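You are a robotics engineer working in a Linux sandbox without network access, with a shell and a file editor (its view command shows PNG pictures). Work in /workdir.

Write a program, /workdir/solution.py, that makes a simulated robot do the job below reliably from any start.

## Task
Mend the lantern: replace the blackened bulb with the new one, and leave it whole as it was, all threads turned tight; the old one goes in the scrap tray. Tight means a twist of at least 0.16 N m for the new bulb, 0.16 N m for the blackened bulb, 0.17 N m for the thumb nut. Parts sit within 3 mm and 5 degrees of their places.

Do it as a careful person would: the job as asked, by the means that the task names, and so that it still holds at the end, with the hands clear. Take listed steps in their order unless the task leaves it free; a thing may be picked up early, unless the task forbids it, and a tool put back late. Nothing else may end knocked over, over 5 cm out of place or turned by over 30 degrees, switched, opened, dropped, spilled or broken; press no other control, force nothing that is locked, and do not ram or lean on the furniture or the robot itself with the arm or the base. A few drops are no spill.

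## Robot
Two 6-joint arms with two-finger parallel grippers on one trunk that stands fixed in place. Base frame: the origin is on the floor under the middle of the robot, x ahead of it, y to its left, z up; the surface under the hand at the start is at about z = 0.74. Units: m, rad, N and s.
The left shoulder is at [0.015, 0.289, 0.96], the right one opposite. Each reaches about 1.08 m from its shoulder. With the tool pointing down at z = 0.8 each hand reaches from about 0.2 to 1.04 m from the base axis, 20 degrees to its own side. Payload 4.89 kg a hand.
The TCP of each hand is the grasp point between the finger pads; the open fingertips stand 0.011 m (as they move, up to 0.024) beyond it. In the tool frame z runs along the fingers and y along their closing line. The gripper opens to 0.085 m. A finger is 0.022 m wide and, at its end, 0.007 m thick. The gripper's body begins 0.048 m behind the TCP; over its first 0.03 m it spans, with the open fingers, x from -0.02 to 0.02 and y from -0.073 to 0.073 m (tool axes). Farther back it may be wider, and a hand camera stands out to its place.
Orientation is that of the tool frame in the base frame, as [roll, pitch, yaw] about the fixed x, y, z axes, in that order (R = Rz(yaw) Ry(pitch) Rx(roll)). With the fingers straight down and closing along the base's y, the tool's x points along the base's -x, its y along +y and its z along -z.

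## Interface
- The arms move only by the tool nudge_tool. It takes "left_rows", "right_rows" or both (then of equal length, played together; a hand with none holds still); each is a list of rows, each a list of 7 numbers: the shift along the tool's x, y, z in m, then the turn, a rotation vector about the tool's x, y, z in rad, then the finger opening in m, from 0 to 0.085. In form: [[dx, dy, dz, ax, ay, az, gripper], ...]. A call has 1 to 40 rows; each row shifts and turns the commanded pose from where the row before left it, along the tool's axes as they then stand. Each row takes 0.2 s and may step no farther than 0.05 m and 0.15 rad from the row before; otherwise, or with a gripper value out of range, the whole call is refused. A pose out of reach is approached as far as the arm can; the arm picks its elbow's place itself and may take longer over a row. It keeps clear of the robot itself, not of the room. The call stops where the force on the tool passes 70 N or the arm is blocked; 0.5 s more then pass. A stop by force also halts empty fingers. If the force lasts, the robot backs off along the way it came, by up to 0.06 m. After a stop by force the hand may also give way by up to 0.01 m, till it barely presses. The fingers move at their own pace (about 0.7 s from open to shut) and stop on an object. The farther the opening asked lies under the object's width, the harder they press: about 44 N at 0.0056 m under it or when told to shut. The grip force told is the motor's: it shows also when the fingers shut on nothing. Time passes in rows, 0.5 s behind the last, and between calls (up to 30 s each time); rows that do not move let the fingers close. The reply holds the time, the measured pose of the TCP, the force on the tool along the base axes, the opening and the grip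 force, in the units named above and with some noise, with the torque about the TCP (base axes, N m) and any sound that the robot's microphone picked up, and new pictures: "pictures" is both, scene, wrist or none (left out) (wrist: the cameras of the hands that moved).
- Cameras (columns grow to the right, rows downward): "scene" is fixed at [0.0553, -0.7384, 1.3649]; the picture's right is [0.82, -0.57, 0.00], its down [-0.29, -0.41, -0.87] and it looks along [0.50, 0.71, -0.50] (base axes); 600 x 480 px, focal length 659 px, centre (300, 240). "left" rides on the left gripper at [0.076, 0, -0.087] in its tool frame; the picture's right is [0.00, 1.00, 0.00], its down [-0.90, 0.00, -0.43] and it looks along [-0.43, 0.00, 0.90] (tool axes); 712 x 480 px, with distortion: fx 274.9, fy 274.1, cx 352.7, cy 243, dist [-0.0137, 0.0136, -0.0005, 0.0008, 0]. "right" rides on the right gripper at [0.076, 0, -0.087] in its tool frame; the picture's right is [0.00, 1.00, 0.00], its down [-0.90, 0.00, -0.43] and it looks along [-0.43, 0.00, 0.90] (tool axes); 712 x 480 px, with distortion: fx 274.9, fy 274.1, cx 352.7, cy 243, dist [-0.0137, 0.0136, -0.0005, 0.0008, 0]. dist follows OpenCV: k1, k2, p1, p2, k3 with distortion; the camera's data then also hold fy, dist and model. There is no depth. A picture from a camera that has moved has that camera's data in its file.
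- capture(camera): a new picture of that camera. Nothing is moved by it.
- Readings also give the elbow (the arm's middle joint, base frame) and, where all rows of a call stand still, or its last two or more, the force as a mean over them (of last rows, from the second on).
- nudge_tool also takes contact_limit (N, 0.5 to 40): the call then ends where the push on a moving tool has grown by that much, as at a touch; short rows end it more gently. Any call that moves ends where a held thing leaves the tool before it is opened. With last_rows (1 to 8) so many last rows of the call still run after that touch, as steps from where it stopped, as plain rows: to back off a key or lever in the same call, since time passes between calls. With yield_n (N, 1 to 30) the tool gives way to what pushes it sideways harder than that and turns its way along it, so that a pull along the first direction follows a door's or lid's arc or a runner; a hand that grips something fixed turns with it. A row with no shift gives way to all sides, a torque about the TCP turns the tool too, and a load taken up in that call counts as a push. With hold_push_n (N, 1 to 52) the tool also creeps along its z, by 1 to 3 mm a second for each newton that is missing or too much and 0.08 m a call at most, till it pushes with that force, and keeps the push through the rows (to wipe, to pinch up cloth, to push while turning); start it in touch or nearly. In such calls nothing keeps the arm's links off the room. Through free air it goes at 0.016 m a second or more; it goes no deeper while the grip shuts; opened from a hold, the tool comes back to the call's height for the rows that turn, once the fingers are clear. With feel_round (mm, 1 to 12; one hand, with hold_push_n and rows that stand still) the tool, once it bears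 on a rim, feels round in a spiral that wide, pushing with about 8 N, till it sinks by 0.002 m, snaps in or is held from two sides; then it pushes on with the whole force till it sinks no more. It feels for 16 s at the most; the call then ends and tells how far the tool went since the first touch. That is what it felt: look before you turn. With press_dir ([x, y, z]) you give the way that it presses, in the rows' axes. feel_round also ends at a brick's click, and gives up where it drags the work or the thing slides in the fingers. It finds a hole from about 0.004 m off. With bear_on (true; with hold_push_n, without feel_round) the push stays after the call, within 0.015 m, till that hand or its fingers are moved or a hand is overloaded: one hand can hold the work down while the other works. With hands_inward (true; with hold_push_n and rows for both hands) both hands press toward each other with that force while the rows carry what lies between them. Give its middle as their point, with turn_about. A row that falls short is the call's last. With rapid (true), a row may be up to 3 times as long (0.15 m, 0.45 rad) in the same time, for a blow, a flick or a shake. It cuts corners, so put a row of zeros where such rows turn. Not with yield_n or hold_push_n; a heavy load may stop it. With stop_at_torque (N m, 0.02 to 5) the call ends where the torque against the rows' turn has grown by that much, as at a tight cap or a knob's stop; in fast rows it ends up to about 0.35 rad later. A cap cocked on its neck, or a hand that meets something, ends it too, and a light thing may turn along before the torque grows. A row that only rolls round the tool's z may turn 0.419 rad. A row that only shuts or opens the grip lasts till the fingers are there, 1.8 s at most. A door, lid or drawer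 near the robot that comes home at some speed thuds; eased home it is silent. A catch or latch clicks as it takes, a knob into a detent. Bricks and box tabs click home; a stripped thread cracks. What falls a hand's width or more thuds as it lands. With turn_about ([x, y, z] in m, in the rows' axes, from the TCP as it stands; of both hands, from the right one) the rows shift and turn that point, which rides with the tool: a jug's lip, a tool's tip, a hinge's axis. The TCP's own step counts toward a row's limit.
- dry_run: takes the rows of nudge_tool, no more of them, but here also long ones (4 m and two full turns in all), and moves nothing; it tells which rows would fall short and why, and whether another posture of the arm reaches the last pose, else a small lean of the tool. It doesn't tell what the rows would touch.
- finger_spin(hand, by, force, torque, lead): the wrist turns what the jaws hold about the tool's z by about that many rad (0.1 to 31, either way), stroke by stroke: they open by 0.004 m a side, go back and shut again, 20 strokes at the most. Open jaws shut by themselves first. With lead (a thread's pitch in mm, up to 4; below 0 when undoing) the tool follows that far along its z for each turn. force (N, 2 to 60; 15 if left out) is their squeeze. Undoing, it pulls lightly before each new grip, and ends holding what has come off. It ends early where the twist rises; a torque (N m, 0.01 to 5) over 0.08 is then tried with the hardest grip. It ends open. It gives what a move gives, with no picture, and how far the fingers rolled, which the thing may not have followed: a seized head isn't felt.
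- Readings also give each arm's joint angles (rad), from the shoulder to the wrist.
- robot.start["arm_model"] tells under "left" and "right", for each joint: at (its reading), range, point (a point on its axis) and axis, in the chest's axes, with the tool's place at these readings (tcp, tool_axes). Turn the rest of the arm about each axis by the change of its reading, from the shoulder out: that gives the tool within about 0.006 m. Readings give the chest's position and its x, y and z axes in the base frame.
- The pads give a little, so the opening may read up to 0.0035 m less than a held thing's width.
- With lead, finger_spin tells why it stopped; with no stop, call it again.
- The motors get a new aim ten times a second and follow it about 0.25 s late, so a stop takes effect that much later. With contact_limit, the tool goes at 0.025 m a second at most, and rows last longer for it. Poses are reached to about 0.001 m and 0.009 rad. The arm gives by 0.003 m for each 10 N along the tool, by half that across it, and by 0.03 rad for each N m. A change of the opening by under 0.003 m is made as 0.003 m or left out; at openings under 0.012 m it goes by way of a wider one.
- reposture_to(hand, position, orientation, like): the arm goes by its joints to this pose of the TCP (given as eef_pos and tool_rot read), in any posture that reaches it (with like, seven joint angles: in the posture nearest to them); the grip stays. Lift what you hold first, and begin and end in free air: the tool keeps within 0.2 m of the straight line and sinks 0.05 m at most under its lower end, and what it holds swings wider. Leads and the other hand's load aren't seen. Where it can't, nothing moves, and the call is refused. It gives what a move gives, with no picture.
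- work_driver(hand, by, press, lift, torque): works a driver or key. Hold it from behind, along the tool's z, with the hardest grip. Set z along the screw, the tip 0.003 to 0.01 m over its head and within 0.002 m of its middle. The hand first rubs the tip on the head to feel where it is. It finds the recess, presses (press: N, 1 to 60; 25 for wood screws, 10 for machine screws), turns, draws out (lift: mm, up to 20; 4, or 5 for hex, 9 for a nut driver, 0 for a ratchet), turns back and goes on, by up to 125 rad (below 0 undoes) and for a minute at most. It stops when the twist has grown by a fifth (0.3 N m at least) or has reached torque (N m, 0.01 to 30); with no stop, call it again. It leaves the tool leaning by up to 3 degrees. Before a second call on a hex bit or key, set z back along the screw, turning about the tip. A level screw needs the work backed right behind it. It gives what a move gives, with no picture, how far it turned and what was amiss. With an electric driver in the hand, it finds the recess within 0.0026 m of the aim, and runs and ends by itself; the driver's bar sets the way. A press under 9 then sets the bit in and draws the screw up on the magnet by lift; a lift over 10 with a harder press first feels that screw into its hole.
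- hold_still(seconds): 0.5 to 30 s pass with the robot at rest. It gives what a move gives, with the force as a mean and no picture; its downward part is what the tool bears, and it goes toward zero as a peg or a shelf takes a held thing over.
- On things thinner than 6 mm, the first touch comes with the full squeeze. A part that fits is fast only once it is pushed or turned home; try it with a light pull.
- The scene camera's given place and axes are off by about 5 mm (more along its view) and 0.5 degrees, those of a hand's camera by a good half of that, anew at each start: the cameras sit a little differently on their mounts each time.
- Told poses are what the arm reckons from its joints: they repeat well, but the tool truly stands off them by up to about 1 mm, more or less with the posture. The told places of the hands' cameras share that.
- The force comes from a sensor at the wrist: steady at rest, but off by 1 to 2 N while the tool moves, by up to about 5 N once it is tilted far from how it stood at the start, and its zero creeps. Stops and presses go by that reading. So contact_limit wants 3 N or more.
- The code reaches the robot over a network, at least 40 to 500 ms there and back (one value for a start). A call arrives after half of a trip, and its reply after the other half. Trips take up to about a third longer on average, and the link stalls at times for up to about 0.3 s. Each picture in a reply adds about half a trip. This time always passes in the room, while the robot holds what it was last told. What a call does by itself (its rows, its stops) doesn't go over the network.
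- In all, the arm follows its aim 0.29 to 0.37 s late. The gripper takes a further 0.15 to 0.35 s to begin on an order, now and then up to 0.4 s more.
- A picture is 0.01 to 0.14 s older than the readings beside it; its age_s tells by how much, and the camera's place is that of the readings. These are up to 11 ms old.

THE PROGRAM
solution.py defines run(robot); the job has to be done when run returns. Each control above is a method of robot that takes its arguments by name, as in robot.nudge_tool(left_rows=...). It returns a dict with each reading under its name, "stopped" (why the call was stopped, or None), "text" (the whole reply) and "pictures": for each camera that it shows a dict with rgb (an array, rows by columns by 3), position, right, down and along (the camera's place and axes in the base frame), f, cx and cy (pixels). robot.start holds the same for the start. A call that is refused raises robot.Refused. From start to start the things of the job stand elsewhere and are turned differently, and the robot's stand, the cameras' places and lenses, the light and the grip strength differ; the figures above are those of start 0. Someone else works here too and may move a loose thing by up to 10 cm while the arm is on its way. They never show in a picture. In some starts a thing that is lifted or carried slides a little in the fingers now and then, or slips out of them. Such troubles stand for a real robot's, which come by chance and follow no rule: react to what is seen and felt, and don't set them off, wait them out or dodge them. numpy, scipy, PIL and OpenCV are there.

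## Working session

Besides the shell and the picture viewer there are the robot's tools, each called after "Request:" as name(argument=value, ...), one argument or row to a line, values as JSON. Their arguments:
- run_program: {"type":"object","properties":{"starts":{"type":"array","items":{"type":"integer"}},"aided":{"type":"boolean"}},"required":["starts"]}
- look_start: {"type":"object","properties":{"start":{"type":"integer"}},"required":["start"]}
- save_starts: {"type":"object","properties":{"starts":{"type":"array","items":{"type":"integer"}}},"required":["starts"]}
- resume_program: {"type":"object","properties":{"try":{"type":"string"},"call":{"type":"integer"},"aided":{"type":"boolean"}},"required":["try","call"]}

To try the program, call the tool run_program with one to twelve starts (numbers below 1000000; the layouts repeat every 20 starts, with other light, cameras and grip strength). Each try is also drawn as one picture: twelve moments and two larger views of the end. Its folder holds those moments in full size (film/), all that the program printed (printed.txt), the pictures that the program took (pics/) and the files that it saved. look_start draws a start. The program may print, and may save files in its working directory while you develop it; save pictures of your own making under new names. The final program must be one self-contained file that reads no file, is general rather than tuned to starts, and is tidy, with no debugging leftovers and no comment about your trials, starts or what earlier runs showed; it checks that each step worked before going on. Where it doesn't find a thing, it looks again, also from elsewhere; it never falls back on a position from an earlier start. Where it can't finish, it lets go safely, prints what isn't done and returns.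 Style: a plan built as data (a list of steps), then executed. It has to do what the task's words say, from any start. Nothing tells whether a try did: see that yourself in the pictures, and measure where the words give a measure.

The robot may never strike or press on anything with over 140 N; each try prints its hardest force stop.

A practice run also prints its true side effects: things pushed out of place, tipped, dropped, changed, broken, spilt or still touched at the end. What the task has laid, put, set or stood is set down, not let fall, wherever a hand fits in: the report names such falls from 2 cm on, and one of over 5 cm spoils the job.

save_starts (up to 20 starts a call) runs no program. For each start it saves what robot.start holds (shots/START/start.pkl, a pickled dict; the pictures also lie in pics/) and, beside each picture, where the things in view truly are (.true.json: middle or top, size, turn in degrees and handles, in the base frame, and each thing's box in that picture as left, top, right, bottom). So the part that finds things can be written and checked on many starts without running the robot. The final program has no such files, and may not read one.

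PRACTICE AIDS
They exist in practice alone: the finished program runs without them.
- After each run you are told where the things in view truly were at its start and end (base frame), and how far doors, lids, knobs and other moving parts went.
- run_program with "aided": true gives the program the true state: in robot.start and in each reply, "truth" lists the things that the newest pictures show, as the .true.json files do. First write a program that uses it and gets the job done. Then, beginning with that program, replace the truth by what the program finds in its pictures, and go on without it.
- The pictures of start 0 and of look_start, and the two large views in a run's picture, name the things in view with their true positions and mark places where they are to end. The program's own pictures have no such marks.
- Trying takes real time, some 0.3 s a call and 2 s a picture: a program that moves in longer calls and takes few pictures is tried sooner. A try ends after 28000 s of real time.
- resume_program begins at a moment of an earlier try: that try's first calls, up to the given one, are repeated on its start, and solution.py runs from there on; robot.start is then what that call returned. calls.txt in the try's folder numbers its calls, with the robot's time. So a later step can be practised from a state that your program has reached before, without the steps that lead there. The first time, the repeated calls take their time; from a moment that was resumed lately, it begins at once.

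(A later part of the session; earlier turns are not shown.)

```bash
cd /workdir; ls; ls src dev; wc -l src/*; cmp solution.py dev/v3/solution.py && echo same
```

```text
dev
pics
runs
shots
solution.py
src
start0
dev:
build.sh
cam.py
e1.py
e2.py
e3.py
e4.py
e5.py
ed.py
last_dev.py
lib0.py
lib1.py
lint.py
load.py
m_left0.png
m_left1.png
m_right0.png
m_right1.png
m_scene0.png
m_scene1.png
mont.py
old_d_job.py
rec.py
short.sh
show.sh
src_029
sum.sh
t1.py
t10.py
t11.py
t12.py
t13.py
t14.py
t15.pkl
t15.py
t16.py
t16c.py
t17.py
t18.py
t19.py
t2.py
t20.py
t3.py
t4.py
t5.py
t6.py
t7.py
t8.py
t9.py
v.png
v2
v2.png
v2_e_job.py
v3
x1.py
x10.py
x2.py
x3.py
x4.py
x5.py
x6.py
x7.py
x8.py
x9.py

src:
a_head.py
b_see.py
c_move.py
d_thread.py
e_layout.py
f_job.py
   99 src/a_head.py
  522 src/b_see.py
  174 src/c_move.py
  133 src/d_thread.py
  196 src/e_layout.py
  538 src/f_job.py
 1662 total
same
```

```bash
cd /workdir; cat src/a_head.py src/e_layout.py
```

```text
"""Mend the lantern: nuts off, cage off, change the bulb, cage on, nuts on.

One arm does the whole job and sees with its own hand camera. All lengths are in
metres, angles in radians, and places in the robot's base frame.
"""
import itertools
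import math
from dataclasses import dataclass

import cv2
import numpy as np
from scipy import ndimage
from scipy.optimize import least_squares
from scipy.spatial.transform import Rotation

# Sizes of the things.
BENCH = 0.74
NUT_RADIUS, NUT_BORE, NUT_HEAD, NUT_HEIGHT = 0.012, 0.0033, 0.0085, 0.014
KNOB_RADIUS = 0.011
CAGE_HEIGHT, EAR_THICKNESS, EAR_REACH = 0.108, 0.005, 0.062
GLOBE_RADIUS, GLOBE_OVER_FOOT = 0.0225, 0.0515

# Heights on the whole lantern.
CAGE_SEAT = BENCH + 0.030
NUT_TOP = CAGE_SEAT + EAR_THICKNESS + NUT_HEIGHT
KNOB_TOP = CAGE_SEAT + CAGE_HEIGHT
SOCKET_TOP = CAGE_SEAT + 0.02
GLOBE_IN_SOCKET = CAGE_SEAT + GLOBE_OVER_FOOT
TRAY_FLOOR, TRAY_RIM, HOLDER_TOP = BENCH + 0.004, BENCH + 0.034, BENCH + 0.02

# Each colour's shades: log(R/G) and log(B/G) against the bench's, their spreads, and the least brightness.
COLOURS = {
    "bench": [(0.0, 0.0, 0.05, 0.07, 0.40)],
    "tape": [(0.07, -0.70, 0.035, 0.22, 0.50)],
    "tape's edge": [(0.04, -0.32, 0.06, 0.32, 0.50)],
    "red": [(0.86, -0.35, 0.35, 0.45, 0.08), (0.45, -0.02, 0.20, 0.17, 0.45)],
    "brass": [(0.20, -0.78, 0.17, 0.36, 0.12), (0.05, -0.40, 0.15, 0.30, 1.35)],
    "yellow": [(0.17, -1.45, 0.17, 0.50, 0.20), (0.20, -2.80, 0.25, 1.20, 0.20)],
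    "white": [(-0.07, 0.11, 0.06, 0.08, 0.55)],
    "dark": [(0.06, 0.06, 0.16, 0.18, 0.05)],
}
# Channel mixes that show one colour and hide its neighbours; they place an edge without bias.
MIXES = {"red": (1.0, -1.0, 0.0), "brass": (-0.28, 1.63, -1.35), "white": (-1.0, 0.0, 1.0),
         "light": (0.5, 0.5, 0.0), "dark": (-0.5, -0.5, 0.0)}

UP = np.array([0.0, 0.0, 1.0])


@dataclass(frozen=True)
class Shape:
    """How a round part looks and lies."""
    colour: str
    outline: tuple  # pairs of height over its foot and radius
    rests: tuple    # the tilts, in degrees, at which it lies still
    waist: float    # the height on its axis at which it is taken when it has fallen over
    radius: float   # at the waist


BULB_OUTLINE = ((0.0, 0.006), (0.004, 0.0125), (0.022, 0.0135)) + tuple(
    (GLOBE_OVER_FOOT + GLOBE_RADIUS * math.sin(angle), GLOBE_RADIUS * math.cos(angle))
    for angle in np.radians([-40, -15, 10, 35, 60, 88]))
NUT = Shape("brass", ((0.0, 0.006), (0.0055, 0.006), (0.0055, NUT_RADIUS), (NUT_HEIGHT, NUT_RADIUS)),
            (0, 36, 90, 180), NUT_HEIGHT - NUT_HEAD / 2, NUT_RADIUS)
CAGE = Shape("red", ((0.0, 0.039), (0.005, 0.039), (0.005, 0.034), (0.068, 0.034), (0.086, 0.024),
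                     (0.093, KNOB_RADIUS), (CAGE_HEIGHT, KNOB_RADIUS)), (0, 25, 95), 0.042, 0.034)
NEW_BULB = Shape("white", BULB_OUTLINE, (0, 77, 180), GLOBE_OVER_FOOT, GLOBE_RADIUS)
OLD_BULB = Shape("dark", BULB_OUTLINE, (0, 77, 180), GLOBE_OVER_FOOT, GLOBE_RADIUS)


class Trouble(Exception):
    """A step did not work out."""


def at(place, z):
    """The point at height z over a place."""
    return np.array([place[0], place[1], z], float)


def heading(angle):
    return np.array([math.cos(angle), math.sin(angle), 0.0])


def apart(a, b):
    """Distance between two places, seen from above."""
    return math.hypot(a[0] - b[0], a[1] - b[1])


def passing(start, ends, place):
    """How near to a place the straight way to one end, or to each of many, leads, seen from above."""
    return np.linalg.norm((np.linspace(start, ends, 20) - place)[..., :2], axis=-1).min(0)


def wrap(angle, period=2 * math.pi):
    return (angle + period / 2) % period - period / 2


def across(left, right):
    """The yaw at which the fingers close along the line between two places."""
    return math.atan2(right[0] - left[0], left[1] - right[1])


# ---------------------------------------------------------------- the work place

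NUT_GRIP = 0.0125     # of the TCP over a nut's top
KNOB_GRIP = 0.013     # over the knob's top
GLOBE_GRIP = 0.0075   # over the middle of a globe
CLEAR = KNOB_TOP + 0.05
REACH = 0.84          # of an arm from its pivot, seen from above
LANTERN_ROOM = 0.058  # a part that passes nearer to the lantern's middle is carried over it
IN_TRAY = 0.056       # a globe that is nearer to the tray's middle is in the tray
MOST_YAW = math.radians(121)
YAWS = np.radians(np.arange(-120, 121, 15))
BACK_LEAN, MOST_TURN = math.radians(20), math.radians(80)


@dataclass
class Part:
    """A loose part: how the hand holds it, and where it is."""
    name: str
    shape: Shape
    width: float
    opening: float
    reach: float              # from the TCP down to its foot
    over: float = CLEAR       # the TCP's height for carrying it
    place: np.ndarray = None  # of its foot, as far as that is known
    home: np.ndarray = None   # the place of its foot on the lantern
    stands: bool = False      # whether it was left standing there, off the lantern
    spot: np.ndarray = None   # where it is to be set down
    yaw: float = 0.0          # of the hand at that spot
    blocked: tuple = ()       # yaws at which the fingers met something beside it

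    @property
    def span(self):
        """How far it stands out from its axis."""
        return EAR_REACH + 0.01 if self.shape is CAGE else self.shape.radius

    def dislike(self, yaw):
        """What speaks against taking the part at a yaw, in the measure of crowding."""
        return 0.003 * abs(yaw) + (abs(yaw) > MOST_YAW) + sum(0.05 * math.cos(yaw - met) ** 8 for met in self.blocked)


@dataclass
class Grip:
    """A way to take a part by its waist; turn is how far the hand can then raise the part's top."""
    position: np.ndarray
    yaw: float
    pitch: float
    turn: float
    opening: float


class Layout:
    """What is known about the things on the bench, and the room that they leave."""

    def __init__(self, centre):
        self.centre, self.turn = centre, 0.0
        self.studs, self.socket, self.bench, self.tray, self.pivot = [], None, None, None, None
        self.nuts = [Part("thumb nut", NUT, 0.024, 0.04, NUT_GRIP + NUT_HEIGHT, BENCH + 0.12) for _ in range(2)]
        self.cage = Part("cage", CAGE, 0.021, 0.045, KNOB_GRIP + CAGE_HEIGHT, KNOB_TOP + KNOB_GRIP + 0.09)
        self.old_bulb = Part("blackened bulb", OLD_BULB, 0.044, 0.062, GLOBE_GRIP + GLOBE_OVER_FOOT)
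        self.new_bulb = Part("new bulb", NEW_BULB, 0.044, 0.062, GLOBE_GRIP + GLOBE_OVER_FOOT)
        self.parts = [self.cage, *self.nuts, self.old_bulb, self.new_bulb]

    def place_lantern(self, left, right, knob):
        """Place the threads and the fitted parts from the tops of the two nuts and the knob."""
        self.centre, self.turn = at((left + right + knob) / 3, BENCH), across(left, right)
        ear = EAR_REACH * heading(self.turn + math.pi / 2)
        self.studs = [Thread("thumb nut", at(self.centre + side * ear, NUT_TOP + NUT_GRIP),
                             self.turn - side * math.pi / 2, arc=1.25, pitch=0.001, run=0.006, width=0.024,
                             opening=0.033, twist=0.33) for side in (1, -1)]
        self.socket = Thread("bulb", at(self.centre, GLOBE_IN_SOCKET + GLOBE_GRIP), self.turn,
                             arc=2.4, pitch=0.0036, run=0.009, width=0.044, opening=0.058, twist=0.28)
        for part in (self.cage, self.old_bulb, self.new_bulb):
            part.home = at(self.centre, CAGE_SEAT)
        for nut, stud in zip(self.nuts, self.studs):
            nut.home = stud.axis - nut.reach * UP
        for part in (self.cage, self.old_bulb, *self.nuts):
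            part.place = part.home

    def others(self, part):
        return [other for other in self.parts if other is not part and other.place is not None]

    def overreach(self, places, margin=0.0):
        """How far places lie beyond the reach of the arm at work, less a margin."""
        return np.maximum(np.linalg.norm((places - self.pivot)[..., :2], axis=-1) + margin - REACH, 0)

    def risk(self, part, starts):
        """For each place of the bench, what speaks against carrying a part there from some places.

        Should it slip out of the fingers, it could land in the tray, fall from high over the lantern,
        or go over the front edge; and on yellow tape a brass nut is hard to see.
        """
        bench = self.bench
        cost = 0.3 * np.maximum(0.1 + part.span - bench.to_edge, 0) + 0.5 * np.maximum(0.035 - bench.to_tape, 0)
        for start in starts:
            cost += 0.6 * np.maximum(0.095 + part.span - passing(start, bench.points, self.tray), 0)
            cost += 0.015 * (passing(start, bench.points, self.centre) < LANTERN_ROOM)
        return cost

    def crowding(self, part, position, yaw, opening, pitch=0.0):
        """By how much the hand, at work on a part, comes too near to other things; position may be many."""
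        posts = [(*self.centre[:2], 0.04, SOCKET_TOP)] + [(*stud.axis[:2], NUT_RADIUS, NUT_TOP) for stud in self.studs]
        posts = np.array(posts + [(*other.place[:2], radius, other.place[2] + height)
                                  for other in self.others(part) for height, radius in other.shape.outline])
        balls, radii = hand_balls(attitude(yaw, pitched(yaw, pitch)), opening)
        balls = position[..., None, :] + balls
        aside = np.linalg.norm(balls[..., None, :2] - posts[:, :2], axis=-1) - posts[:, 2]
        to_posts = np.maximum(aside, balls[..., 2:] - posts[:, 3]).min(-1)
        to_clutter = np.maximum(self.bench.room_at(balls), balls[..., 2] - TRAY_RIM)
        to_leaflet = (balls - self.centre - [0.07, 0, 0]) @ [-0.86, 0, 0.51]
        return sum(weight * np.maximum(radii + 0.012 - gap, 0).sum(-1)
                   for weight, gap in ((1.0, to_posts), (0.5, to_clutter), (0.1, to_leaflet)))

    def free_yaw(self, part, place):
        """The yaw near zero at which the hand has room to hold a part upright at a place."""
        position = place + part.reach * UP
        return min(YAWS, key=lambda yaw: self.crowding(part, position, yaw, part.opening) + part.dislike(yaw))

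    def choose_spot(self, part):
        """Choose bare bench near the lantern to stand a part on, and the hand's yaw there.

        The cage keeps away from the new bulb, which it could knock down.
        """
        bench = self.bench
        spots, away = bench.points.reshape(-1, 3), bench.distance(self.centre)
        cost = 0.3 * np.maximum(bench.points[..., 0] - self.centre[0], 0) + self.risk(part, [part.home])
        cost += self.overreach(bench.points, 0.03) + 0.2 * self.overreach(bench.points, 0.11)
        if part is self.cage:
            if self.new_bulb.place is not None:
                cost += 0.15 * np.maximum(0.17 - bench.distance(self.new_bulb.place), 0)
            choices = []
            for yaw in np.radians([0, 30, -30, 60, -60, 90]):
                ear = EAR_REACH * heading(self.turn + yaw + math.pi / 2)
                at_ears = np.minimum(bench.room_at(bench.points + ear), bench.room_at(bench.points - ear))
                room = np.minimum(bench.room - 0.042, at_ears - 0.014)
                score = np.minimum(room, 0.025) - 0.1 * away - cost - 0.004 * abs(yaw) - (room < 0.008)
                choices.append((score.max(), spots[score.argmax()], self.turn + yaw, ear))
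            _, part.spot, part.yaw, ear = max(choices, key=lambda choice: choice[0])
            for offset, radius in ((0, 0.055), (ear, 0.015), (-ear, 0.015)):
                bench.reserve(part.spot + offset, radius)
        else:
            cost += 0.08 * bench.distance(part.home) + (bench.room < 0.028) + (away < 0.135)
            score = np.minimum(bench.room, 0.045) - cost
            part.spot = spots[score.argmax()]
            part.yaw = self.free_yaw(part, part.spot)
        note("spot", part.name, part.spot[:2], round(part.yaw, 2))  #dev

    def choose_open_spot(self, part, pitch, opening):
        """Choose a spot with room for a fallen part and for the hand, which leans sideways there.

        A lean toward the arm's pivot would fold the forearm down onto the bench.
        """
        spots = self.bench.points[::3, ::3].reshape(-1, 3)
        room = self.bench.room_at(spots) - part.span
        for other in self.others(part):
            room = np.minimum(room, np.linalg.norm((spots - other.place)[:, :2], axis=1) - 0.08)
        cost = 0.05 * np.linalg.norm((spots - part.place)[:, :2], axis=1) - np.minimum(room, 0.035) + (room < 0.01)
        cost += self.risk(part, [part.place, part.home])[::3, ::3].ravel()
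        position = spots + (part.shape.waist + 0.008) * UP
        costs = {}
        for yaw in np.radians([90, -90, 60, -60]):
            wrists = spots + 0.25 * math.sin(max(pitch, 0)) * heading(yaw)
            folded = np.maximum((self.pivot - wrists) @ heading(yaw), 0)
            costs[yaw] = cost + self.crowding(part, position, yaw, opening, pitch) + folded + 5 * self.overreach(wrists)
        part.yaw = min(costs, key=lambda yaw: costs[yaw].min())
        part.spot = spots[costs[part.yaw].argmin()]
        note("open spot", part.spot, part.yaw, costs[part.yaw].min())  #dev

    def way_out(self, place):
        """A short shift from a place by the lantern: away from its base and its studs, and toward free bench."""
        ends = place + 0.04 * np.array([heading(angle) for angle in np.radians(range(0, 360, 15))])
        gaps = sum(passing(place, ends, post) for post in (self.centre, *(stud.axis for stud in self.studs)))
        return ends[np.argmax(self.bench.room_at(ends) + 3 * gaps)] - place

    def choose_grip(self, part, pose, to_turn):
        """The best way to take a part as it lies.

        The fingers had best close square to its axis. To raise its top, the camera has to be on that side.
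        """
        radius = part.shape.radius
        opening, length = min(WIDE_OPEN, 2 * radius + 0.018), finger_length(2 * radius)
        choices = []
        for yaw in [*YAWS, wrap(pose.heading), wrap(pose.heading + math.pi)]:
            off = 0.0 if pose.tilt in (0, math.pi) else wrap(yaw + math.pi - pose.heading)
            for turn in {0.0, min(pose.tilt, MOST_TURN) * (to_turn and abs(off) < 0.01)}:
                pitch = -BACK_LEAN * turn / MOST_TURN
                along = attitude(yaw, pitched(yaw, pitch))[:, 2]
                tips = pose.waist + 0.35 * radius * along
                tips[2] = max(tips[2], pose.floor + 0.0012 + FINGER_WIDTH / 2 * abs(math.sin(pitch)))
                grip = Grip(tips - length * along, yaw, pitch, turn, opening)
                cost = self.crowding(part, grip.position, yaw, opening, pitch) + self.overreach(tips - 0.3 * along)
                cost += part.dislike(yaw) + 0.012 * (abs(math.sin(off)) > 0.01) + 0.015 * (turn == 0)
                choices.append((cost, grip))
        note("grip", min(choices, key=lambda choice: choice[0]))  #dev
        return min(choices, key=lambda choice: choice[0])[1]
```

```bash
cd /workdir; cat src/f_job.py
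```

```text
# ---------------------------------------------------------------- the job

CAMERA_OUT = 0.076
LOOKOUTS = [(-0.12, 0.0), (-0.05, 0.16), (-0.05, -0.16), (-0.2, 0.16), (-0.2, -0.16), (0.06, 0.08), (0.06, -0.08),
            (-0.05, 0.32), (-0.05, -0.32)]
ALL_ROUND = [(0.0, 0.0, 0.0), (0.0, 0.15, 0.0), (-0.15, 0.0, 0.0), (0.0, -0.15, 0.0)]


class Job(Layout):
    """The robot at work: its looking, its handling, and the steps of the plan."""

    def __init__(self, robot):
        self.hands = {side: Hand(robot, side) for side in ("left", "right")}
        super().__init__(sum(hand.position for hand in self.hands.values()) / 2)
        self.hand, self.held = self.hands["left"], None

    # Looking.

    def use_hand_for(self, place):
        """Choose the arm for a place, and move the other out of its way."""
        side, other, away = ("left", "right", -0.65) if place[1] > 0.015 else ("right", "left", 0.65)
        self.hands[other].move(np.array([0.4, place[1] + away, 1.0]), 0.0)
        self.hand, self.pivot = self.hands[side], self.hands[side].pivot

    def look_down_on(self, place, z=0.96, yaw=0.0):
        """A picture with the camera straight over a place, as far as the arm's reach and the leaflet allow."""
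        position = at(place, z) + CAMERA_OUT * heading(yaw)
        position[0] = min(position[0], self.centre[0] + 0.11)
        position -= at(position - self.pivot, 0) * self.overreach(position) / apart(position, self.pivot)
        self.hand.travel(position, yaw, min(z, CLEAR), None if self.held else WIDE_OPEN)
        return self.hand.look()

    def survey(self):
        """A picture of the whole work place."""
        self.hand.travel(at(self.centre, 1.08) - [0.1, 0, 0], 0.0, CLEAR, WIDE_OPEN)
        return self.hand.look()

    def plan_spot(self, part):
        """Survey the bench afresh and choose a spot for a part; a nut has to leave one for the cage."""
        view = self.survey()
        self.bench = BenchMap(view, self.centre)
        if self.new_bulb.place is None:
            globe = find_part(view, NEW_BULB, self.centre, 0.3, [at(self.centre, SOCKET_TOP)])
            self.new_bulb.place = None if globe is None else at(globe, BENCH)
            note("new bulb", globe)  #dev
        if part.shape is NUT:
            self.choose_spot(self.cage)
        self.choose_spot(part)

    def search(self, find, guess):
        """Yield the places where find(view, guess) sees a thing from above: near a guess, then all round."""
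        z, short = CLEAR if self.held else 0.98, [0.035, 0, 0]
        for spot in [guess] + [self.centre + [*offset, 0] for offset in LOOKOUTS]:
            found = find(self.look_down_on(spot - short, z), spot)
            if found is not None and apart(found, spot) > 0.02:
                nearer = find(self.look_down_on(found - short, z), found)
                found = found if nearer is None else nearer
            if found is not None:
                yield found

    def locate_tray(self):
        guess = self.centre + [0, -0.17, 0] if self.tray is None else self.tray
        self.tray = next(self.search(lambda view, near: find_tray(view, near, 0.13), guess), None)
        if self.tray is None:
            raise Trouble("the tray is nowhere to be seen")
        return self.tray

    def find_pose(self, part):
        """Search for a part, and see from all sides how it lies."""
        avoid = [other.place + other.shape.waist * UP for other in self.others(part) if other.shape is part.shape]
        avoid.append(at(self.centre, SOCKET_TOP))
        guess = self.centre if part.place is None else part.place
        for waist in self.search(lambda view, near: find_part(view, part.shape, near, 0.13, avoid), guess):
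            pose = read_pose([self.look_down_on(waist + offset) for offset in ALL_ROUND], part.shape, waist)
            if pose is not None:
                part.place = at(pose.waist, pose.floor)
                return pose
            avoid.append(waist)
        raise Trouble(f"the {part.name} is nowhere to be seen")

    def still_stands(self, part):
        """Whether a part stands upright where it was left; its place is set right by the look."""
        view, found = self.look_down_on(part.place), None
        if part is self.cage:
            holes = find_ear_holes(view, part.place, BENCH + EAR_THICKNESS / 2, 0.02)
            if holes is not None:
                found, part.yaw = sum(holes) / 2, part.yaw + wrap(across(*holes) - part.yaw, math.pi)
                part.yaw = part.yaw if abs(part.yaw) < MOST_YAW else wrap(part.yaw, math.pi)
        elif part is self.new_bulb:
            found = fit_globe(view, "white", part.place + GLOBE_OVER_FOOT * UP)
        else:
            top = find_nut(view, part.place + NUT_HEIGHT * UP)
            found = None if top is None or read_lean(view, top, BENCH).tilt else top
        note("stands", part.name, None if found is None else (found - part.place) * 1000)  #dev
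        if found is None or apart(found, part.place) > 0.005:
            return False
        part.place = at(found, part.place[2])
        return True

    def nut_is_on(self, stud):
        view = self.look_down_on(stud.axis)
        return bool(find_discs(view, NUT, NUT_RADIUS, at(stud.axis, NUT_TOP + stud.run), 0.003, least=0.3))

    def socket_is_bare(self):
        """Whether the socket shows as a white ring round a dark hole."""
        view = self.look_down_on(self.centre)
        points = grid(at(self.centre, SOCKET_TOP), 0.02, 0.001)
        light, out = view.sample(view.mix("light"), points), np.linalg.norm(points - points[20, 20], axis=-1)
        core, ring = np.median(light[out < 0.008]), np.median(light[(out > 0.014) & (out < 0.0175)])
        note("socket", core, ring)  #dev
        return ring > 2.2 * core

    def old_bulb_is_in_tray(self):
        view = self.look_down_on(self.locate_tray() - [0.02, 0, 0])
        globe = find_dark_globe(view, self.tray + 0.035 * UP, IN_TRAY)
        return globe is not None and apart(globe, self.tray) < IN_TRAY

    def find_knob_near(self, guess):
        """The top of the cage's knob, from two pictures, or None."""
        views = [self.look_down_on(guess + [0, aside, 0]) for aside in (-0.03, 0.03)]
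        points = [find_knob(view, guess, 0.03) for view in views]
        if points[0] is None or points[1] is None:
            return None
        knob = triangulate(views, points)
        note("knob", (knob - guess) * 1000)  #dev
        return knob if -0.015 < knob[2] - guess[2] < 0.04 else None

    def cage_is_seated(self):
        knob = self.find_knob_near(at(self.centre, KNOB_TOP))
        return knob is not None and apart(knob, self.centre) < 0.003 and knob[2] < KNOB_TOP + 0.006

    def held_nut(self):
        """Where the held nut's top is, in the tool's axes."""
        hand = self.hand
        top = find_bore(hand.look(), hand.position - NUT_GRIP * UP)
        if top is None:
            raise Trouble("the nut does not sit right in the fingers")
        note("held nut", (top - hand.position) @ hand.axes * 1000)  #dev
        return (top - hand.position) @ hand.axes

    def held_cage(self):
        """The middle of the held cage's foot from the TCP, and its turn against the hand's.

        Where the cage has slid along the fingers, the apparent spacing of its ears tells by how much.
        """
        hand = self.hand
        view = hand.look()
        holes = find_ear_holes(view, hand.position, hand.position[2] - self.cage.reach + EAR_THICKNESS / 2, 0.03)
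        if holes is None:
            raise Trouble("the cage does not hang right in the fingers")
        scale = 2 * EAR_REACH / apart(*holes)
        middle = view.eye + (sum(holes) / 2 - view.eye) * (scale if abs(scale - 1) > 0.008 else 1)
        offset, turn = middle - EAR_THICKNESS / 2 * UP - hand.position, wrap(across(*holes) - hand.yaw, math.pi)
        note("held cage", offset @ hand.axes * 1000, math.degrees(turn), apart(*holes))  #dev
        return offset, turn

    def held_bulb(self):
        """The middle of the held globe from the TCP."""
        hand = self.hand
        offset = trace_held_globe(hand.look(), hand.position - GLOBE_GRIP * UP) - hand.position
        note("held bulb", offset @ hand.axes * 1000)  #dev
        return offset

    # Handling.

    def reach(self, part, position, yaw, opening, pitch=0.0):
        """Bring the open hand down to a pose at a part, stopping at a touch."""
        hand, lean = self.hand, pitched(yaw, pitch)
        part.stands = False
        if apart(hand.position, position) < 0.01 and abs(hand.yaw - yaw) < 0.05:
            hand.move(at(position, hand.position[2]), yaw, lean, opening)
        else:
            hand.travel(at(position, max(CLEAR, position[2] + 0.03)), yaw, CLEAR, opening, lean)
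        if not hand.lower(position, 6, position[2] + 0.002):
            part.blocked += (yaw,)
            raise Trouble(f"the hand met something at the {part.name}")

    def take(self, part, position, yaw):
        """Take a standing part by its top."""
        self.reach(part, position, yaw, part.opening)
        self.hand.settle(position, yaw)
        self.hand.grip(SHUT)
        if abs(self.hand.width - part.width) > 0.004:
            raise Trouble(f"the jaws did not close on the {part.name}")
        self.held, part.blocked = part, ()

    def take_as_it_lies(self, part, grip):
        self.reach(part, grip.position, grip.yaw, grip.opening, grip.pitch)
        self.hand.grip(SHUT)
        if not self.hand.holds:
            raise Trouble(f"the jaws did not close on the {part.name}")
        self.held, part.blocked = part, ()
        self.lift()

    def take_off(self, part, thread):
        """Unscrew a part and lift it off its thread."""
        thread.rise = thread.run if thread.rise is None else thread.rise
        self.reach(part, thread.axis, thread.start(-1), thread.opening)
        unscrew(self.hand, thread)
        self.held = part
        self.lift()

    def lift(self):
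        """Raise the held part gently till it is free."""
        if self.hand.move(self.hand.position + 0.03 * UP, lean=self.hand.lean, touch=12):
            raise Trouble(f"the {self.held.name} sticks")

    def carry(self, position, yaw, pitch=0.0):
        """Carry the held part to a pose, no higher than it has to go."""
        hand, part = self.hand, self.held
        past_lantern = passing(hand.position, position, self.centre) < LANTERN_ROOM
        hand.travel(position, yaw, max(part.over, CLEAR * past_lantern), lean=pitched(yaw, pitch))
        if not hand.holds:
            raise Dropped(f"the {part.name} is not in the hand")

    def put_down(self, pitch=0.0):
        """Lower the held part onto its spot till it bears, and let go."""
        hand, part = self.hand, self.held
        if part.spot is None and part is self.old_bulb:
            part.spot = self.locate_tray()
        elif part.spot is None:
            self.choose_spot(part)
        try:
            self.carry(part.spot + (part.reach + 0.035) * UP, part.yaw, pitch)
            hand.lower(part.spot + 0.005 * UP, 4)
            if hand.position[2] > part.spot[2] + part.reach + 0.012:
                raise Trouble(f"something is in the way of the {part.name}")
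        except Trouble:
            self.bench.reserve(part.spot, 0.03)
            part.spot = None
            raise
        part.place, part.stands = part.spot, True
        self.let_go()

    def let_go(self):
        """Open the fingers and draw them up."""
        hand = self.hand
        hand.grip(min(WIDE_OPEN, hand.width + 0.018))
        self.held = None
        hand.move(hand.position + 0.05 * UP, lean=hand.lean)

    def stand_up(self, part, pose):
        """Carry a part that has fallen to an open spot, and raise its top as far as the hand can."""
        if part is self.cage and pose.tilt < 1:
            knob = self.find_knob_near(pose.waist + rings_of(CAGE, pose.tilt, pose.heading)[-1].mean(0))
            if knob is None:
                raise Trouble("the cage's knob does not show")
            square = min(YAWS, key=lambda yaw: part.dislike(yaw) + 0.05 * pose.tilt * abs(math.sin(yaw - pose.heading)))
            self.take(part, knob + KNOB_GRIP * UP, square)
            self.lift()
            self.choose_open_spot(part, 0.0, part.opening)
            self.put_down()
        else:
            grip = self.choose_grip(part, pose, to_turn=True)
            self.take_as_it_lies(part, grip)
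            self.choose_open_spot(part, grip.pitch + grip.turn, grip.opening)
            self.put_down(grip.pitch + grip.turn)
        part.stands = False

    def rake_out(self, nut, pose):
        """Draw a nut out of a nook where the fingers have no room round it, with their tips on its top."""
        hand, opening, nut.blocked = self.hand, 0.012, ()
        position = pose.waist + finger_length(opening) * UP
        yaw = min(YAWS, key=lambda yaw: self.crowding(nut, position, yaw, opening) + nut.dislike(yaw))
        self.reach(nut, position + 0.018 * UP, yaw, opening)
        hand.lower(position - 0.004 * UP, 4)
        shift = self.way_out(pose.waist)
        note("rake", pose.waist * 1000, shift * 1000, yaw, (hand.position - position) * 1000)  #dev
        hand.play([[*(shift @ hand.axes / 10), 0, 0, 0, opening]] * 10, hold_push_n=4)
        hand.move(hand.position + 0.05 * UP)

    def locate(self, part):
        """See that a part stands upright on the bench; where it does not, find it and stand it up."""
        for _ in range(8):
            if part.stands and self.still_stands(part):
                return
            pose = self.find_pose(part)
            part.stands = not pose.tilt and (pose.free or part is self.new_bulb)
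            if part.shape is NUT and len(part.blocked) > 1:
                self.rake_out(part, pose)
            elif not part.stands:
                self.stand_up(part, pose)
        raise Trouble(f"the {part.name} will not stand")

    def screw_in(self, part, thread):
        """Tighten a part; one that jams is taken off again for a new try."""
        if self.hand.position[2] > thread.axis[2] + 2 * thread.run:
            self.reach(part, thread.axis + thread.rise * UP, thread.start(1), thread.opening)
        self.held, part.place = None, thread.axis - part.reach * UP
        try:
            screw_home(self.hand, thread)
        except Jammed:
            self.take_off(part, thread)
            raise

    # Getting clear after a trouble.

    def set_aside(self):
        """Put down what is still in the hand and free to go; note where anything else was let go."""
        hand, part = self.hand, self.held
        hand.rest()
        if part is not None:
            part.place = at(hand.position, BENCH)
            if hand.holds:
                self.lift()
                self.put_down()
                part.stands = False

    def back_off(self):
        """Lower whatever is still held till it bears, open the fingers, and draw the hand clear."""
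        hand = self.hand
        if self.held is not None and hand.holds:
            hand.lower(at(hand.position, BENCH), 4)
        self.held = None
        hand.grip(min(WIDE_OPEN, max(hand.opening, hand.width + 0.009)))
        hand.move(hand.position + 0.03 * UP, lean=hand.lean, touch=15)
        hand.move(at(hand.position, max(CLEAR, hand.position[2])), lean=hand.lean)

    # The steps.

    def find_lantern(self):
        """Look for the lantern from high up, and choose the arm for it."""
        between = self.centre
        self.use_hand_for(between)
        for ahead, aside in ((0.5, 0.0), (0.5, 0.15), (0.5, -0.15), (0.62, 0.0), (0.38, 0.0)):
            self.hand.move(np.array([ahead, between[1] + aside, 1.08]), 0.0)
            self.hand.camera.bench_colour = None
            nuts = find_lantern(self.hand.look(), self.hand.position + [0.1, 0, 0], 0.3)
            if nuts:
                self.centre = at((nuts[0] + nuts[1]) / 2, BENCH)
                self.use_hand_for(self.centre)
                return
        raise Trouble("the lantern is nowhere to be seen")

    def measure_lantern(self):
        """Look at the nuts and the knob from all sides; that places them and sets the camera right."""
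        hand, sightings = self.hand, []
        hand.camera.bench_colour = None
        self.survey()
        view = self.look_down_on(self.centre)
        nuts = find_lantern(view, self.centre, 0.1)
        if not nuts:
            self.find_lantern()
            raise Trouble("the lantern is not where it seemed to be")
        points = {0: nuts[0], 1: nuts[1], "knob": at((nuts[0] + nuts[1]) / 2, KNOB_TOP)}
        turn = across(*nuts)

        def sight(view, *names):
            for name in names:
                point = (find_knob if name == "knob" else find_nut)(view, points[name])
                if point is not None:
                    sightings.append((view, name, view.project(point)))

        sight(view, 0, 1, "knob")
        hand.move(at(points["knob"], CLEAR), 0.0)
        sight(hand.look(), 0, 1)
        for index, yaw in ((0, turn - math.pi / 2), (1, turn + math.pi / 2)):
            sight(self.look_down_on(points["knob"] - 0.02 * heading(yaw), 0.95, yaw), 0, 1, "knob")
            for z, swing in ((0.85, -0.55), (0.82, 0.55)):
                hand.travel(at(points[index], z), yaw + swing, CLEAR if z > 0.83 else z, opening=0.045)
                sight(hand.look(), index)
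        points, misfit = calibrate(hand.camera, sightings, points)
        note("calibrated", len(sightings), misfit, points, hand.camera.error)  #dev
        if len(sightings) < 10 or misfit > 1.0:
            raise Trouble("the pictures of the lantern do not agree")
        self.place_lantern(*points.values())

    def take_nut_off(self, index):
        """Unscrew a nut and stand it on the bench."""
        nut, stud = self.nuts[index], self.studs[index]
        if stud.rise is not None or self.nut_is_on(stud):
            self.plan_spot(nut)
            self.take_off(nut, stud)
            self.put_down()
        self.locate(nut)

    def take_cage_off(self):
        """Lift the cage off the lantern, if it is on it, and stand it on the bench."""
        seated = at(self.centre, KNOB_TOP)
        knob = None if self.cage.stands else self.find_knob_near(seated)
        if knob is not None:
            self.plan_spot(self.cage)
            knob = knob if np.linalg.norm(knob - seated) > 0.004 else seated
            self.take(self.cage, knob + KNOB_GRIP * UP, self.turn)
            self.lift()
            self.put_down()
        self.locate(self.cage)

    def scrap_old_bulb(self):
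        """Unscrew the blackened bulb and set it down in the tray."""
        self.old_bulb.spot = None
        self.locate_tray()
        if self.socket.rise is not None or not self.socket_is_bare():
            self.take_off(self.old_bulb, self.socket)
            self.put_down()

    def check_tray(self):
        """See that the blackened bulb is in the tray; else fetch it from where it lies."""
        bulb = self.old_bulb
        pose = None if self.old_bulb_is_in_tray() else self.find_pose(bulb)
        if pose is not None and apart(pose.waist, self.tray) > IN_TRAY:
            bulb.spot, grip = None, self.choose_grip(bulb, pose, to_turn=False)
            self.take_as_it_lies(bulb, grip)
            bulb.spot = self.locate_tray() + 0.015 * math.sin(pose.tilt) * heading(pose.heading - grip.yaw)
            self.put_down()
            if not self.old_bulb_is_in_tray():
                raise Trouble("the blackened bulb is not in the tray")
        bulb.place = self.tray

    def put_bulb_in(self):
        """Fetch the new bulb and screw it tight into the socket."""
        hand, bulb, socket = self.hand, self.new_bulb, self.socket
        if socket.rise is None and not self.socket_is_bare():
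            socket.rise = socket.run
        if socket.rise is None:
            self.plan_spot(bulb)
            self.locate(bulb)
            expected, yaw = bulb.place + GLOBE_OVER_FOOT * UP, self.free_yaw(bulb, bulb.place)
            self.reach(bulb, expected + 0.06 * UP, yaw, bulb.opening)
            globe = fit_globe(hand.look(), "white", expected + 0.002 * UP)
            note("globe", None if globe is None else (globe - expected) * 1000)  #dev
            if globe is None or np.linalg.norm(globe - expected) > 0.012:
                raise Trouble("the new bulb is not where it was")
            self.take(bulb, globe + GLOBE_GRIP * UP, yaw)
            self.lift()
            self.carry(socket.axis + 0.035 * UP, socket.start(1))
            start_thread(hand, socket, at(self.centre, GLOBE_IN_SOCKET) - self.held_bulb())
        self.screw_in(bulb, socket)
        if self.socket_is_bare():
            raise Trouble("the new bulb does not show in the socket")

    def put_cage_on(self):
        """Lower the cage over the bulb and the two studs."""
        hand, cage = self.hand, self.cage
        seat = at(self.centre, CAGE_SEAT)
        if cage.stands or not self.cage_is_seated():
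            self.take_cage_off()
            cage.spot = cage.place
            self.take(cage, cage.place + cage.reach * UP, cage.yaw)
            self.carry(at(self.centre, cage.over), self.turn)
            for height in (0.07, 0.03, 0.024):
                offset, turn = self.held_cage()
                hand.settle(seat - offset + height * UP, self.turn - turn)
            if not hand.insert(seat - offset - 0.004 * UP, seat[2] - offset[2] + 0.003):
                raise Trouble("the cage does not go down over the studs")
            self.let_go()
            if not self.cage_is_seated():
                raise Trouble("the cage does not sit right")
        cage.place = seat

    def put_nut_on(self, index):
        """Fetch a nut and screw it tight onto its stud."""
        hand, nut, stud = self.hand, self.nuts[index], self.studs[index]
        if stud.rise is None and not nut.stands and self.nut_is_on(stud):
            stud.rise = stud.run
        if stud.rise is None:
            self.locate(nut)
            nut.spot, nut.yaw = nut.place, self.free_yaw(nut, nut.place)
            self.reach(nut, nut.place + (NUT_HEIGHT + 0.04) * UP, nut.yaw, nut.opening)
            top = find_bore(hand.look(), nut.place + NUT_HEIGHT * UP)
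            if top is None:
                raise Trouble("the nut is not where it was")
            self.take(nut, top + NUT_GRIP * UP, nut.yaw)
            taken = self.held_nut()
            self.carry(stud.axis + 0.028 * UP, stud.start(1))
            offset = self.held_nut()
            if np.linalg.norm(offset - taken) > 0.001:
                raise Trouble("the nut slid in the fingers")
            start_thread(hand, stud, at(stud.axis, NUT_TOP) - hand.axes @ offset)
        self.screw_in(nut, stud)
        hand.move(stud.axis + 0.03 * UP, stud.yaw)
        top = find_nut(hand.look(), at(stud.axis, NUT_TOP))
        note("nut on", None if top is None else (top - stud.axis) * 1000)  #dev
        if top is not None and apart(top, stud.axis) > 0.0015:
            self.take_off(nut, stud)
            raise Trouble("the nut stands over its seat")


@dataclass
class Step:
    what: str
    action: object
    arguments: tuple = ()
    tries: int = 8
    can_wait: bool = False  # whether the job goes on without it, as a later step sees to it again


PLAN = [
    Step("find the lantern", Job.find_lantern, tries=2),
    Step("measure the lantern", Job.measure_lantern, tries=4),
    Step("find the tray", Job.locate_tray, tries=2),
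    Step("take the left nut off", Job.take_nut_off, (0,)),
    Step("take the right nut off", Job.take_nut_off, (1,)),
    Step("take the cage off", Job.take_cage_off),
    Step("put the blackened bulb in the tray", Job.scrap_old_bulb),
    Step("see that the blackened bulb is in the tray", Job.check_tray, tries=4, can_wait=True),
    Step("screw the new bulb in", Job.put_bulb_in),
    Step("put the cage on", Job.put_cage_on),
    Step("screw the left nut on", Job.put_nut_on, (0,)),
    Step("screw the right nut on", Job.put_nut_on, (1,)),
    Step("see that the blackened bulb is still in the tray", Job.check_tray, tries=4),
    Step("draw the hand clear", Job.survey),
]


def succeeds(robot, what, action, *arguments):
    """Run an action; print what went wrong, if anything did."""
    try:
        action(*arguments)
    except (Trouble, robot.Refused, np.linalg.LinAlgError, cv2.error) as trouble:
        print(f"Trying to {what}: {trouble}")
        note("TROUBLE", what, ":", trouble)  #dev
        return False
    return True


def attempt(robot, job, step):
    """Do a step, getting clear and starting it again after each trouble; True once it has worked."""
    for _ in range(step.tries):
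        note("STEP", step.what)  #dev
        if succeeds(robot, step.what, step.action, job, *step.arguments):
            return True
        for _ in range(3):
            if succeeds(robot, "set aside what is held", job.set_aside):
                break
        succeeds(robot, "back off", job.back_off)
    return False


def run(robot):
    job = Job(robot)
    for number, step in enumerate(PLAN):
        if not attempt(robot, job, step) and not step.can_wait:
            print("Not done: " + "; ".join(left.what for left in PLAN[number:]))
            return
    print("The lantern is mended.")
```

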